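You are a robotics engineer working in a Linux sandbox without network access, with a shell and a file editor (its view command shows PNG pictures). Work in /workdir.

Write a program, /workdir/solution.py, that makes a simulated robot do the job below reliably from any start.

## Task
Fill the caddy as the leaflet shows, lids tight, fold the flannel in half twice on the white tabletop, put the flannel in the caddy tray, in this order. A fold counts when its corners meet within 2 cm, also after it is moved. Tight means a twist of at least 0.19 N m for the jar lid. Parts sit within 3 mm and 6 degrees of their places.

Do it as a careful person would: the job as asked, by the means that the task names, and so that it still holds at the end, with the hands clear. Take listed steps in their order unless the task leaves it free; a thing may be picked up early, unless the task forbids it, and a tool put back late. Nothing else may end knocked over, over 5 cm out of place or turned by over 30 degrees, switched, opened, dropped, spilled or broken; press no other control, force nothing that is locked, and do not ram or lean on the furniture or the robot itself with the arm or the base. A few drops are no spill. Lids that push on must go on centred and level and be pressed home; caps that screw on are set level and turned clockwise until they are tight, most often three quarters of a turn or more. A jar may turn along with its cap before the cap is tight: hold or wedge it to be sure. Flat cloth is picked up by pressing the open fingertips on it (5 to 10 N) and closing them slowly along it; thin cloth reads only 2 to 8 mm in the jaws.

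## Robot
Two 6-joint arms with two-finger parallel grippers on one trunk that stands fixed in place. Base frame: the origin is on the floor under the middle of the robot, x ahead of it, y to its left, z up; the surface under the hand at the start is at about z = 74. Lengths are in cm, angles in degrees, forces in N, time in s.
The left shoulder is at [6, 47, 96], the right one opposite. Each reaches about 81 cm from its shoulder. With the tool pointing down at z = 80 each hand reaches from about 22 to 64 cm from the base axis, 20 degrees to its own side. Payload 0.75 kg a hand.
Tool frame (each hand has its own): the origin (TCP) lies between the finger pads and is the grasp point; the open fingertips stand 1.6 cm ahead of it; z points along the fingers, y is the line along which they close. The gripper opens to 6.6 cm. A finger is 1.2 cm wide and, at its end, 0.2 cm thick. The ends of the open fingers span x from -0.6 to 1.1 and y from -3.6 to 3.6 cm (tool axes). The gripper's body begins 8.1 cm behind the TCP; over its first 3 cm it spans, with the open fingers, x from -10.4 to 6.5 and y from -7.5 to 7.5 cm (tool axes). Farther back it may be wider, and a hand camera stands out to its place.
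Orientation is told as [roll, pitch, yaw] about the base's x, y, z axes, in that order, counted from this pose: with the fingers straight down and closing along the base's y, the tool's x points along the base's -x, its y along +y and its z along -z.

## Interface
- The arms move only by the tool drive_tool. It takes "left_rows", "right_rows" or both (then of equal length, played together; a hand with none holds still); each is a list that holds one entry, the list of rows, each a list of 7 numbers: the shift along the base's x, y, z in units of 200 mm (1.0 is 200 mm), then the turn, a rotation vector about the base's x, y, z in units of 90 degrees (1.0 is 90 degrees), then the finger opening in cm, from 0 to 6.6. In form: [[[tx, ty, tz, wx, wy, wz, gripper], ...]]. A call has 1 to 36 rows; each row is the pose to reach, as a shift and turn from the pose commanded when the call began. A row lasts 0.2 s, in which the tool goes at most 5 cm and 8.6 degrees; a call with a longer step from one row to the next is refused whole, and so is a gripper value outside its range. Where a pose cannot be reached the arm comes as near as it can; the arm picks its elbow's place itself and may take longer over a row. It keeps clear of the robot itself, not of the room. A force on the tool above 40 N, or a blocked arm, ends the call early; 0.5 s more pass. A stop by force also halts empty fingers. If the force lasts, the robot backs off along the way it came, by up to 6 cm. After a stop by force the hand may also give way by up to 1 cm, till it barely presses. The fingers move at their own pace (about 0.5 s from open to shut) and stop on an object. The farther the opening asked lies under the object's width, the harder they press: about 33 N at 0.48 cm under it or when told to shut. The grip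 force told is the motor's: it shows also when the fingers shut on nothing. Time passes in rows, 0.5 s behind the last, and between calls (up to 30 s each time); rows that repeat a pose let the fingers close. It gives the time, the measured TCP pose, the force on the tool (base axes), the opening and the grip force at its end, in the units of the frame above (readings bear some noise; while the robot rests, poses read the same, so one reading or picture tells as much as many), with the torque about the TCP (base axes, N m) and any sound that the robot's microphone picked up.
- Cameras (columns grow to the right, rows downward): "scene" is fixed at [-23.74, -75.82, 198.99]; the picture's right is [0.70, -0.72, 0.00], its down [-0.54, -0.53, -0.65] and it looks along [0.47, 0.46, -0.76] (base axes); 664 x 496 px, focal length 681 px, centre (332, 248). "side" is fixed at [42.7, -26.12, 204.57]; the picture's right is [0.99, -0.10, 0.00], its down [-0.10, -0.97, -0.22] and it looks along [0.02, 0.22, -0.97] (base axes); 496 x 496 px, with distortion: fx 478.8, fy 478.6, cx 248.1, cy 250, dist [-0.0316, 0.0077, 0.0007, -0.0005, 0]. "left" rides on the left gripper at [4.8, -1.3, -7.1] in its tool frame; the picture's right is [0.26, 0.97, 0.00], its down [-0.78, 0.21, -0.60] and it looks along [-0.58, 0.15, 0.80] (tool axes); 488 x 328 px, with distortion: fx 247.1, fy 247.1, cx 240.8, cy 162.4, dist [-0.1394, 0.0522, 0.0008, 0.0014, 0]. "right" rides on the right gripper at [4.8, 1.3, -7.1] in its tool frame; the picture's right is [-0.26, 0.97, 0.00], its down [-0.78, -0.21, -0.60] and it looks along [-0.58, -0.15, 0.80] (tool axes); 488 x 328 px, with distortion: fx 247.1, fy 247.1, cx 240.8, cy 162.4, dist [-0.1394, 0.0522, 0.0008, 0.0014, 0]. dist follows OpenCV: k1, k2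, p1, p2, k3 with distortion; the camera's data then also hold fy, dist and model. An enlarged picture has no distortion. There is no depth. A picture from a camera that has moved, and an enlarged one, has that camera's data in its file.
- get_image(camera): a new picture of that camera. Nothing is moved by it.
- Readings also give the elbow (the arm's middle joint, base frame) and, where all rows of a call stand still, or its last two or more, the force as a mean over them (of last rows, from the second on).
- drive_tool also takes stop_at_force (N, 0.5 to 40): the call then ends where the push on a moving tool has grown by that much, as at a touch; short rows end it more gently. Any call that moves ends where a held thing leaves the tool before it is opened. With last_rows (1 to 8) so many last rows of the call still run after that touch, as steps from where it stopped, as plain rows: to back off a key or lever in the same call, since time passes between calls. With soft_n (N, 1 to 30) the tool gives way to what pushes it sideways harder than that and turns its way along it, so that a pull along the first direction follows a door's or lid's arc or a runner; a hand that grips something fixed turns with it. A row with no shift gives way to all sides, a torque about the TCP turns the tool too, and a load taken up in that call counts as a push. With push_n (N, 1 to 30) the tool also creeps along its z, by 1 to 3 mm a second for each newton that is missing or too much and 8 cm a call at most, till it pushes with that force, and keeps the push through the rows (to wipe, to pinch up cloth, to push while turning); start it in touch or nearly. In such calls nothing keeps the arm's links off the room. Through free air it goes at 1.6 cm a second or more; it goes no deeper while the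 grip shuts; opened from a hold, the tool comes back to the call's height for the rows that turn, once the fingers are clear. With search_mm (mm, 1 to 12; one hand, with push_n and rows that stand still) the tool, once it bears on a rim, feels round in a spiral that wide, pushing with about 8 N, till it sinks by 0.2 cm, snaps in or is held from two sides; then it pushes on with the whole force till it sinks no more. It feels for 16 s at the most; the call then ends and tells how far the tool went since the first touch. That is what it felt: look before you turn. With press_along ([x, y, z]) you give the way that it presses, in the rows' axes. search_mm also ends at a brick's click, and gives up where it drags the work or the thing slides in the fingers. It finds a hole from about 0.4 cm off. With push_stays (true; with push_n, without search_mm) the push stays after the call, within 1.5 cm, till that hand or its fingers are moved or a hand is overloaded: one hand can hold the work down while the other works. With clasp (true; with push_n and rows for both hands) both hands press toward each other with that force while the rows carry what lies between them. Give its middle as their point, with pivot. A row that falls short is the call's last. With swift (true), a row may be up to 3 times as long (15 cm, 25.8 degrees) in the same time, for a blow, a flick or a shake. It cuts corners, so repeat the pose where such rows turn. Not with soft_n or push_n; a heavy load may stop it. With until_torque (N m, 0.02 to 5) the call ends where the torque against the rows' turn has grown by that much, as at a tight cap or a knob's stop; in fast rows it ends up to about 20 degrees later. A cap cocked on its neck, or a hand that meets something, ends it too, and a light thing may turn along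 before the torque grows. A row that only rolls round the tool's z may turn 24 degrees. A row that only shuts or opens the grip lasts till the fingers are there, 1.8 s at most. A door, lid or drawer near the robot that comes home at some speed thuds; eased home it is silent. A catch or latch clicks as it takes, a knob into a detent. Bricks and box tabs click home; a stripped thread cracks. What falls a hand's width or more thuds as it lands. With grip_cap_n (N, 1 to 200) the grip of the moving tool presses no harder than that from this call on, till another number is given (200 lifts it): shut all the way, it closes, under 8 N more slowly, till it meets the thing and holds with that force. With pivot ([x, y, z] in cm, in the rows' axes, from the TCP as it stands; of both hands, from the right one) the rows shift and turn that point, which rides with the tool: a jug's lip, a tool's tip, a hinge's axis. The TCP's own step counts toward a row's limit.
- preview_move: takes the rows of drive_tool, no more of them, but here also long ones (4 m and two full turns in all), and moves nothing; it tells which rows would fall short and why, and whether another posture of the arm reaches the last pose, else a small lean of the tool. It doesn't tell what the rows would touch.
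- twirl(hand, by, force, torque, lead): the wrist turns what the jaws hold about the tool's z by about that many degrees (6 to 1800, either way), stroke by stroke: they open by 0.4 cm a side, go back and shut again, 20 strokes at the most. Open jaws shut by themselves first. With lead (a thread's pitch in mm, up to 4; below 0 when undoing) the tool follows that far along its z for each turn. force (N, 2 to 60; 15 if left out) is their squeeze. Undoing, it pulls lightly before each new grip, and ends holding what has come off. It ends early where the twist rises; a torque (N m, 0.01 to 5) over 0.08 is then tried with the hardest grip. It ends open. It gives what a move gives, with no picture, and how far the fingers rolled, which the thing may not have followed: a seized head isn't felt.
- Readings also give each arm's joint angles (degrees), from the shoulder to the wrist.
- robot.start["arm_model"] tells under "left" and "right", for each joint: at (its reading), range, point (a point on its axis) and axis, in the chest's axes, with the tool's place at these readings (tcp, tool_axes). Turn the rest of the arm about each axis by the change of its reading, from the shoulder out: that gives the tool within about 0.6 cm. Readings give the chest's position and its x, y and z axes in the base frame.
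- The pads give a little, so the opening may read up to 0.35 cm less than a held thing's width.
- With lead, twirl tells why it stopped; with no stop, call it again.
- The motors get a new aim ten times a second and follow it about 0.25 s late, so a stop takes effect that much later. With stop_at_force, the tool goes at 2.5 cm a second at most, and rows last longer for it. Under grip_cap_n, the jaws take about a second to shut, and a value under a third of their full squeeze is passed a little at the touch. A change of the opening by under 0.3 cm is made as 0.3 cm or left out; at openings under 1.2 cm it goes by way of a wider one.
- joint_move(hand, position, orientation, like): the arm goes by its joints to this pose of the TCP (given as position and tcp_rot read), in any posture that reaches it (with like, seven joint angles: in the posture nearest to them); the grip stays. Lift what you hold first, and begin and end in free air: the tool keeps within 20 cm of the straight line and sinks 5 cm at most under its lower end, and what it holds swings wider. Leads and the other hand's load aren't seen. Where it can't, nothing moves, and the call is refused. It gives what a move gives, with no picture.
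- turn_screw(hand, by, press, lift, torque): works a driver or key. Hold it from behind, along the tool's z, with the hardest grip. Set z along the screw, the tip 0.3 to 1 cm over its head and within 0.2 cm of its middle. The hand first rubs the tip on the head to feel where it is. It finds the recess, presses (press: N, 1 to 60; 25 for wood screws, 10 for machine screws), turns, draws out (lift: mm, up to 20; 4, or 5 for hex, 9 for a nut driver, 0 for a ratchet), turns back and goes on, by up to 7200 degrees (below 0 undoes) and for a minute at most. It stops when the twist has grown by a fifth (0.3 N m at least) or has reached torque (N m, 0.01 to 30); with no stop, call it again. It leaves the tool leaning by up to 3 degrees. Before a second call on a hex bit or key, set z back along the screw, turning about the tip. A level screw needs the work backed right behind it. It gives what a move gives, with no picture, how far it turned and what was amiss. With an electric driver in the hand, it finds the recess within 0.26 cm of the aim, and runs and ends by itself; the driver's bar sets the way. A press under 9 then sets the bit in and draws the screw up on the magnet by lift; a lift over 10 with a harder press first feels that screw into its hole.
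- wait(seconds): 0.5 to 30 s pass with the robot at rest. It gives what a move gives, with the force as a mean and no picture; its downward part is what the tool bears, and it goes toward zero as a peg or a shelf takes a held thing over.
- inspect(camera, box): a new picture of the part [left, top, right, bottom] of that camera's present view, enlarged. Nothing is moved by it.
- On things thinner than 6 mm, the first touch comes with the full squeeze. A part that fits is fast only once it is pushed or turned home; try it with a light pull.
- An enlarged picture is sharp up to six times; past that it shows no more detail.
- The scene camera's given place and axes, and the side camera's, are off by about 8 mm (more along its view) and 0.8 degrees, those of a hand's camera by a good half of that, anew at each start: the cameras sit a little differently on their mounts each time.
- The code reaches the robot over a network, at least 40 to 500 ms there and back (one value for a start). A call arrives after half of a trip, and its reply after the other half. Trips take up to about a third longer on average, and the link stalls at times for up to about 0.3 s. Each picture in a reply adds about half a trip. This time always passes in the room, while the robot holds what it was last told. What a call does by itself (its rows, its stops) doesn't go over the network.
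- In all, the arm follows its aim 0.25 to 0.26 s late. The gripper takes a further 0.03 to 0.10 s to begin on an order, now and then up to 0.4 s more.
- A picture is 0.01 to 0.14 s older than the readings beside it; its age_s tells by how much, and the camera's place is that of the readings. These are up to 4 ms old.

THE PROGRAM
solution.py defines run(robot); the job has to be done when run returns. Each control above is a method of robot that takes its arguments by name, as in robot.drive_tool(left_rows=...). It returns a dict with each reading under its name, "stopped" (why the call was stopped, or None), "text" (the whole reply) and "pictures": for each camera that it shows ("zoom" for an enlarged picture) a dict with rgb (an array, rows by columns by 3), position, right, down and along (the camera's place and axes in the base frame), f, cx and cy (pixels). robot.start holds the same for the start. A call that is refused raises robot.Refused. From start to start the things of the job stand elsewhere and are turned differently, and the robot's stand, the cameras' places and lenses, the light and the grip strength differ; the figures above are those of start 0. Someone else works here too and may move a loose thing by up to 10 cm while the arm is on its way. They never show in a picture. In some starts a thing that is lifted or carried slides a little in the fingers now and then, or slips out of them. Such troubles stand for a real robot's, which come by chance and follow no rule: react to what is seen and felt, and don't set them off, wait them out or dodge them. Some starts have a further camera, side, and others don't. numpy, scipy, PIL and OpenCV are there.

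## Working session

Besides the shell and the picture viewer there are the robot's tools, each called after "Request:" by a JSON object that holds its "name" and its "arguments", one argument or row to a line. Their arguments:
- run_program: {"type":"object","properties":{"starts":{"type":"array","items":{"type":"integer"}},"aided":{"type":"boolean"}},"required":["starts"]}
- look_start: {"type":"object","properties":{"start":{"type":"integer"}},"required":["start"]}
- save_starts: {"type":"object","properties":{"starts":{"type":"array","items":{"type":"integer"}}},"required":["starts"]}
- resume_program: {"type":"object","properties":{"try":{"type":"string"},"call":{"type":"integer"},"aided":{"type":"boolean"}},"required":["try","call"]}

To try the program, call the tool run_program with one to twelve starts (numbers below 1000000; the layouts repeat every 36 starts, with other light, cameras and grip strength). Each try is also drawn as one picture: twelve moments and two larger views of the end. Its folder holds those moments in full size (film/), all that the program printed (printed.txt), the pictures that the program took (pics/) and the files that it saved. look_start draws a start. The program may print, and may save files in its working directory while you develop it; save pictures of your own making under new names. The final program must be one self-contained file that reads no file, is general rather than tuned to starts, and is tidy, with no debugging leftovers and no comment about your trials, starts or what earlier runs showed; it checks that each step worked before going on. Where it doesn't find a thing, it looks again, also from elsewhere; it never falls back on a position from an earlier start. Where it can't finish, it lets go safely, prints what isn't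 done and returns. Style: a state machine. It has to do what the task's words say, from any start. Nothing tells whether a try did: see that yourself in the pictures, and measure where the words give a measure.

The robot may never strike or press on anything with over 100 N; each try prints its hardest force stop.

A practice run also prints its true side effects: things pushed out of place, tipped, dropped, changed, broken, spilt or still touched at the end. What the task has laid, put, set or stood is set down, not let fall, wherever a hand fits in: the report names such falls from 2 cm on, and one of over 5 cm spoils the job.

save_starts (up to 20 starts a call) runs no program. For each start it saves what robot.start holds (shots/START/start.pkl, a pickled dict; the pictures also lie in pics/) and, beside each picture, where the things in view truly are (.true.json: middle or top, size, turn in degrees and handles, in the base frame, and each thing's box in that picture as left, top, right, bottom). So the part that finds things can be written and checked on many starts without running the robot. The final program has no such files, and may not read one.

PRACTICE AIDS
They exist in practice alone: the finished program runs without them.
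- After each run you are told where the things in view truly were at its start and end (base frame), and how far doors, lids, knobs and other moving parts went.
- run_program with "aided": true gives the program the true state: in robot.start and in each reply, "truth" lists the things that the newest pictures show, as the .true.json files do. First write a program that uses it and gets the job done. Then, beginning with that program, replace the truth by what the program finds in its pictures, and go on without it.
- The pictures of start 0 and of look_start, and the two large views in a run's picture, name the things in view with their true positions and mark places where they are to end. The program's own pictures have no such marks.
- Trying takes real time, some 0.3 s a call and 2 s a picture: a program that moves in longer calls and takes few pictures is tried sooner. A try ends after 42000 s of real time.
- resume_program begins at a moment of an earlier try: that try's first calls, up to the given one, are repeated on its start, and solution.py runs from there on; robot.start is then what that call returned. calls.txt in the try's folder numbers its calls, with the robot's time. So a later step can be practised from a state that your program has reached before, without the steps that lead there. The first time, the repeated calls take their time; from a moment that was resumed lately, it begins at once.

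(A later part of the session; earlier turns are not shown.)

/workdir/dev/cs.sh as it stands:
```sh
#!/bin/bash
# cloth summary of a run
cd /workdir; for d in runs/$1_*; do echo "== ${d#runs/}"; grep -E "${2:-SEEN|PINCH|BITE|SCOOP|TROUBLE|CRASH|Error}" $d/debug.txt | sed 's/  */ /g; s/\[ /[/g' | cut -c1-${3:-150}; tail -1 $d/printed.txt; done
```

```bash
cd /workdir && dev/cs.sh 091 'F2|TROUBLE|CRASH' 460
```

```text
== 091_start105
F2 B d 0.35 | seen 0.23 land 0.07 skew 0.08 len 30.7 | L 0.36/6.58 u[0.4 0.5 -0.8 -0.9] at 0.1 | foot -0.14 | T 0.34/6.58 u[2.7 2.9 -3.4 -3.5] | b 0.34/0.76 u[4.4 4.6 -4.3 -4.3] | slope 31 along 8.4 up -1.2 | hang 0.34/0.76 z[-0.3 -0.9 0.7 0.5] y[0.5 1.1 -0.9 -0.6] | END 2.27 x[-0.4 0.9 -0.1 -0.3] y[0.4 1.2 -0.8 -0.7]
== 091_start141
F2 B d 0.25 | seen 0.30 land 0.06 skew -0.09 len 30.9 | L 0.37/6.60 u[0.4 0.6 -0.9 -0.9] at 0.2 | foot -0.31 | T 0.35/6.60 u[3.1 3.2 -3.6 -3.7] | b 0.35/0.33 u[5.1 5.2 -5.3 -5.4] | slope 28 along 8.2 up -1.5 | hang 0.35/0.33 z[-0.0 -0.5 0.4 0.2] y[-0.1 0.4 -0.3 0.0 ] | END 0.87 x[-0.4 0.3 0.0 0.1] y[-0.1 0.4 -0.3 0.0 ]
== 091_start177
F2 A d 0.20 | seen 0.24 land 0.07 skew 0.01 len 30.7 | L 0.40/6.59 u[0.4 0.3 -0.7 -0.9] at -0.1 | foot -0.14 | T 0.40/6.59 u[2.0 2.0 -1.7 -2.0 ] | b 0.40/0.80 u[3.1 3.0 -3.6 -3.8] | slope 36 along 8.0 up -1.4 | hang 0.40/0.80 z[-0.1 -2.1 1.5 0.6] y[0.1 2.1 -1.9 -0.4] | END 5.77 x[-0.2 1.0 -0.7 -0.0 ] y[-0.4 3.1 -2.0 -0.7]
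== 091_start213
F2 A d 0.00 | seen 0.32 land 0.13 skew 0.01 len 30.7 | L 1.27/6.58 u[0.8 0.8 -0.6 -0.6] at -0.0 | foot 0.02 | T 0.62/6.58 u[1.9 2.0 -0.7 -0.8] | b 0.62/0.31 u[4.5 4.6 -2.3 -2.5] | slope 26 along 7.6 up -1.1 | hang 0.62/0.31 z[1.7 1.2 -1.2 -1.6] y[-0.5 -0.1 0.2 0.5] | END 3.79 x[-2.0 -1.4 1.7 1.7] y[-0.4 -0.1 0.1 0.4]
== 091_start249
F2 A d 0.25 | seen 0.35 land 0.13 skew -0.18 len 30.8 | L 0.36/6.57 u[0.5 0.6 -0.7 -0.8] at -0.1 | foot -0.28 | T 0.36/6.57 u[1.4 1.6 -1.7 -1.8] | b 0.36/0.32 u[4.8 5.0 -3.1 -3.3] | slope 28 along 7.7 up -0.8 | hang 0.36/0.32 z[0.3 -0.1 -0.1 -0.2] y[-0.3 0.1 0.0 0.1] | END 1.30 x[-0.7 -0.0 0.5 0.4] y[-0.4 0.2 0.0 0.0 ]
== 091_start285
F2 B d 0.25 | seen 0.35 land 0.16 skew -0.19 len 30.7 | L 0.37/6.60 u[0.6 0.8 -0.6 -0.5] at -0.1 | foot -0.21 | T 0.36/6.60 u[2.7 2.9 -2.9 -2.8] | b 0.36/0.70 u[4.0 4.1 -4.6 -4.3] | slope 30 along 8.2 up -1.1 | hang 0.36/0.70 z[-0.1 -2.1 1.5 0.5] y[0.2 2.8 -1.7 -1.3] | END 5.21 x[-0.7 0.4 -0.6 0.9] y[-1.0 3.4 -1.7 -0.7]
== 091_start321
F2 B d 0.35 | seen 0.57 land 0.22 skew -0.33 len 30.3 | L 0.35/6.59 u[0.5 0.6 -0.7 -0.7] at -0.0 | foot -0.26 | T 0.35/6.59 u[3.3 3.5 -3.3 -3.4] | b 0.35/0.32 u[4.8 5.0 -4.4 -4.4] | slope 28 along 8.4 up -1.3 | hang 0.35/0.32 z[0.5 -0.2 0.1 -0.4] y[-0.5 0.2 -0.1 0.4] | END 1.93 x[-1.1 0.0 0.4 0.6] y[-0.6 0.1 0.0 0.3]
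== 091_start33
F2 B d 0.15 | seen 0.24 land 0.06 skew -0.01 len 30.7 | L 0.36/6.59 u[0.6 0.8 -0.9 -1.0 ] at -0.0 | foot -0.00 | T 0.36/6.59 u[3.2 3.4 -3.5 -3.6] | b 0.36/0.32 u[5.9 6.1 -5.5 -5.6] | slope 26 along 8.2 up -1.8 | hang 0.36/0.31 z[0.2 -0.1 0.0 -0.2] y[-0.3 0.1 0.0 0.2] | END 0.83 x[-0.5 0.0 0.2 0.1] y[-0.2 0.1 0.0 0.1]
== 091_start357
F2 A d 0.30 | seen 0.39 land 0.13 skew 0.06 len 30.6 | L 0.34/6.61 u[0.3 0.5 -0.9 -1.0 ] at -0.2 | foot -0.05 | T 0.34/6.61 u[1.2 1.5 -2.0 -2.1] | b 0.34/0.31 u[4.4 4.7 -3.6 -3.8] | slope 31 along 7.8 up -0.6 | hang 0.34/0.31 z[0.3 -0.2 0.1 -0.1] y[-0.2 0.2 -0.2 0.1] | END 1.12 x[-0.6 -0.0 0.4 0.3] y[-0.3 0.2 -0.0 0.2]
== 091_start69
TROUBLE 55 fold_twice the flannel does not follow the fingers [(array([38.25, 5.38, 102.12]), 1.44), (array([27.99, -50.23, 102.04]), 1.48)]
fold_twice: the flannel does not follow the fingers
```

```bash
cd /workdir && cat dev/exp68.py; cat dev/tq12.py; cat dev/exp60.py dev/exp61.py; cat dev/calib0.py; dev/cs.sh 088 'F2' 400 | grep -v '^$' | cut -c1-420
```

```text
def tent(self,strip,k):
    rig,(L,R)=self.rig,self.rig.arms; H=7.5; lr=40
    tilt,K=((12,[(7.5,4.8,6.6),(7.2,2.2,.9)]),(0,[(4.6,7.2,6.6),(4.6,6.2,.9),(7.6,2.8,.9)]),(0,[(4.6,7.2,6.6),(4.6,6.2,.9),(7.6,2.8,.9)]))[k%3]
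    across,edge,hold=start_fold(self,strip,'v%d'%(k%3),3.0,7); foot=edge+((L.tip-edge)@across)*across; p=at_height(L.tip,TABLE_Z); ll=28-tilt
    self.rise(hold,.5); rig.move(L,fingertips_at(edge_rotation(across,ll,True),p+H*UP),pace=.8); self.spy('T',False)
    def at(d,z): return fingertips_at(edge_rotation(-across,lr,True),foot+d*across+z*UP)
    goal=at(*K[0][:2]); rig.move(R,goal@frame(None,-6*UP),pace=1.5); rig.move(R,goal,pace=.7); jpg('c1',self.eyes.look('right'))
    for i,(a,b) in enumerate(zip(K,K[1:])):
        S=np.linspace(a,b,17)[1:]; self.play({R:R.commands([R.joints_for(at(d,z)) for d,z,w in S])},{R:S[:,2]}); jpg('c%d'%(2+i),self.eyes.look('right'))
    self.shut({R:R.q+R.lag},1); self.spy('b',False); jpg('c4',self.eyes.look('right'))
    return finish_tent(self,across,H,ll,lr)
def main(raw): drive(raw,tent)
import sys,json,glob; sys.path.insert(0,'/workdir/dev')
from mock import *
import numpy as np, math
S=module(); out=[]
S.spy_tent=lambda *a:None
S.dbg=lambda *a: out.append(a) if a[0] in('LAY2','TRAY','DRAG') else None
def truth(n):
    f=(glob.glob(f'/workdir/shots/{n}/*scene*.true.json')+glob.glob(f'/workdir/shots/{n}/*/*scene*.true.json'))[0]; return {t['name']:t for t in json.load(open(f))['things']}
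for n in map(int,sys.argv[1:]) if len(sys.argv)>1 else range(36):
    m=Mock(S); J=S.Job(m); T=truth(n); c=T['caddy']; J.eyes.caddy=S.table_pose(*c['centre'][:2],c['yaw']); J.bench.seated=list(S.PARTS); F=J.folder; out.clear(); s='%2d cad %4.0f %4.0f %4.0f |'%(n,*c['centre'][:2],c['yaw'])
    F.check_layers=lambda *a:None; F.look_down=lambda arm,o,side:o; J.scout.caddy_view=lambda *a:None
    try:
        fl=T['flannel']; C=np.array(fl['own_corners']); C[:,2]=74.1; a=F.sheet_place(); s+=' A %.0f %.0f'%tuple(a.middle[:2]); F.spread(S.Outline(C),a); st=F.fold_sheet(a)
        b=F.strip_place(); s+=' B %.1f'%b.middle[1]; F.turn_strip(st,b); p=F.fold_strip(b); g=F.packet_place(); s+=' P %s'%S.table_values(g.pose).round(); F.slide_packet(p,g); h=F.take_up(g); F.tray_track(h)
    except S.Trouble as e: s+=' !! '+str(e)
    for a in out:
        if a[0]=='DRAG': s+=' '+''.join(str(o[:2+(o[2]<1)]).replace(' ','') for o in a[3] if o!=(0,0,1.0))+';'
        if a[0]=='LAY2': s+=' up %.0f lay %s'%(a[2],np.array(a[3]))
        if a[0]=='TRAY': s+=' T %s %s'%(a[1].round(),a[2])
    print(s)
def main(robot):
    robot=Logged(robot); job=Job(robot); cached_calibration(robot,job.rig,job.eyes,job.scout); job.calibrated=True; job.to_do=[]; job.run()
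def main(robot):
    robot=Logged(robot); job=Job(robot); cached_calibration(robot,job.rig,job.eyes,job.scout); job.calibrated=True; job.to_do=[]; job.TRIES=1; job.stow=lambda:None; job.run()
def cached_calibration(robot,rig,eyes,scout):
    key='/workdir/cache/c2_'+'_'.join(str(v) for v in robot.start['left_position']+robot.start['right_position'])
    if _os.path.exists(key):
        eyes.errors,eyes.caddy=_pk.load(open(key,'rb'))
        for arm,errors in zip(rig.arms,eyes.errors.reshape(2,12)): arm.zero,arm.mount=np.radians(errors[:6]),arm.given_mount@nudge(errors[6:])
    else:
        for k in range(3):
            try: scout.calibrate(); break
            except Trouble as e: dbg('TROUBLE',e)
        _pk.dump((eyes.errors,eyes.caddy),open(key,'wb'))
def counter():
    f='/workdir/cache/count'; import fcntl
    with open(f,'a+') as h:
        fcntl.flock(h,fcntl.LOCK_EX); h.seek(0); n=len(h.read()); h.write('x')
    return n
def resumed_job(raw,run):
    robot=Logged(raw); now=robot.start; robot.start=_pk.load(open('/workdir/runs/%s/log.pkl'%run,'rb'))[3]
    for c,p in robot.start['pictures'].items(): p['rgb']=cv2.imread('/workdir/runs/%s/pics/000_%s.png'%(run,c))[:,:,::-1]
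    job=Job(robot); cached_calibration(robot,job.rig,job.eyes,job.scout); job.calibrated=True
    for a in job.rig.arms: a.read(now); a.lag=a.slack(a.q)[0]; a.grip=min(a.width,6.6)
    return robot,job
== 088_start105
F2 v0 d 0.20 | L 0.34/6.58 u[0.9 1.0 -0.4 -0.4] at 0.4 | T 0.34/6.58 u[3.6 3.7 -3.4 -3.4] | b 0.34/0.31 u[4.7 4.9 -5.6 -5.5] | slope 31 along 8.4 up -1.7 | hang 0.34/0.31 z[-0.2 -0.5 0.5 0.3] y[0.5 0.5 -0.5 -0.5] | END 1.25 x[-0.4 0.2 0.0 0.1] y[0.3 0.7 -0.5 -0.5]
== 088_start141
F2 v1 d 0.15 | L 0.37/6.60 u[0.8 0.8 -0.3 -0.4] at 0.2 | T 0.37/6.60 u[4.0 4.1 -3.5 -3.6] | b 0.37/0.35 u[6.4 6.5 -6.2 -6.0 ] | slope 21 along 8.6 up -2.0 | hang 0.37/0.35 z[0.3 -0.3 0.3 -0.4] y[-0.3 0.1 0.1 0.2] | END 1.65 x[-1.0 0.0 0.5 0.5] y[-0.3 0.1 0.0 0.1]
== 088_start177
F2 v0 d 0.30 | L 0.34/6.59 u[0.3 0.4 -0.6 -0.6] at -0.1 | T 0.32/6.59 u[3.2 3.2 -3.5 -3.5] | b 0.32/0.34 u[4.5 4.6 -4.6 -4.5] | slope 34 along 8.6 up -1.0 | hang 0.32/0.34 z[0.5 -0.5 0.2 -0.4] y[-0.2 -0.2 0.2 0.1] | END 1.89 x[-1.1 0.3 0.2 0.6] y[-0.5 0.1 0.0 0.3]
== 088_start213
F2 v1 d 0.05 | L 0.29/6.60 u[0.5 0.5 -0.3 -0.2] at 0.4 | T 0.29/6.60 u[3.0 2.9 -2.3 -2.3] | b 0.29/0.34 u[5.1 4.9 -4.6 -5.0 ] | slope 33 along 8.8 up -0.9 | hang 0.29/0.34 z[0.6 -0.1 0.2 -0.7] y[-0.9 -0.8 0.7 1.1] | END 3.26 x[-1.3 -0.3 0.7 1.0 ] y[-1.1 -1.1 1.0 1.2]
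== 088_start249
F2 v2 d 0.25 | L 0.39/6.59 u[0.6 0.8 -0.5 -0.4] at -0.1 | T 0.37/6.59 u[3.9 4.0 -3.8 -3.8] | b 0.37/0.34 u[6.2 6.7 -6.1 -5.9] | slope 27 along 8.8 up -1.9 | hang 0.37/0.34 z[0.6 -0.6 0.5 -0.4] y[-0.5 0.8 -0.2 0.1] | END 1.75 x[-1.2 0.3 0.2 0.5] y[-0.3 0.6 -0.2 -0.0 ]
== 088_start33
F2 v2 d 0.15 | L 0.42/6.59 u[0.5 0.6 -0.6 -0.6] at -0.1 | T 0.42/6.59 u[3.5 3.7 -4.0 -4.0 ] | b 0.42/0.32 u[6.3 6.6 -5.8 -5.8] | slope 21 along 9.0 up -2.0 | hang 0.42/0.32 z[0.5 -0.2 0.2 -0.5] y[-0.4 0.2 0.1 0.1] | END 1.55 x[-0.9 0.0 0.2 0.5] y[-0.4 0.1 0.0 0.2]
```

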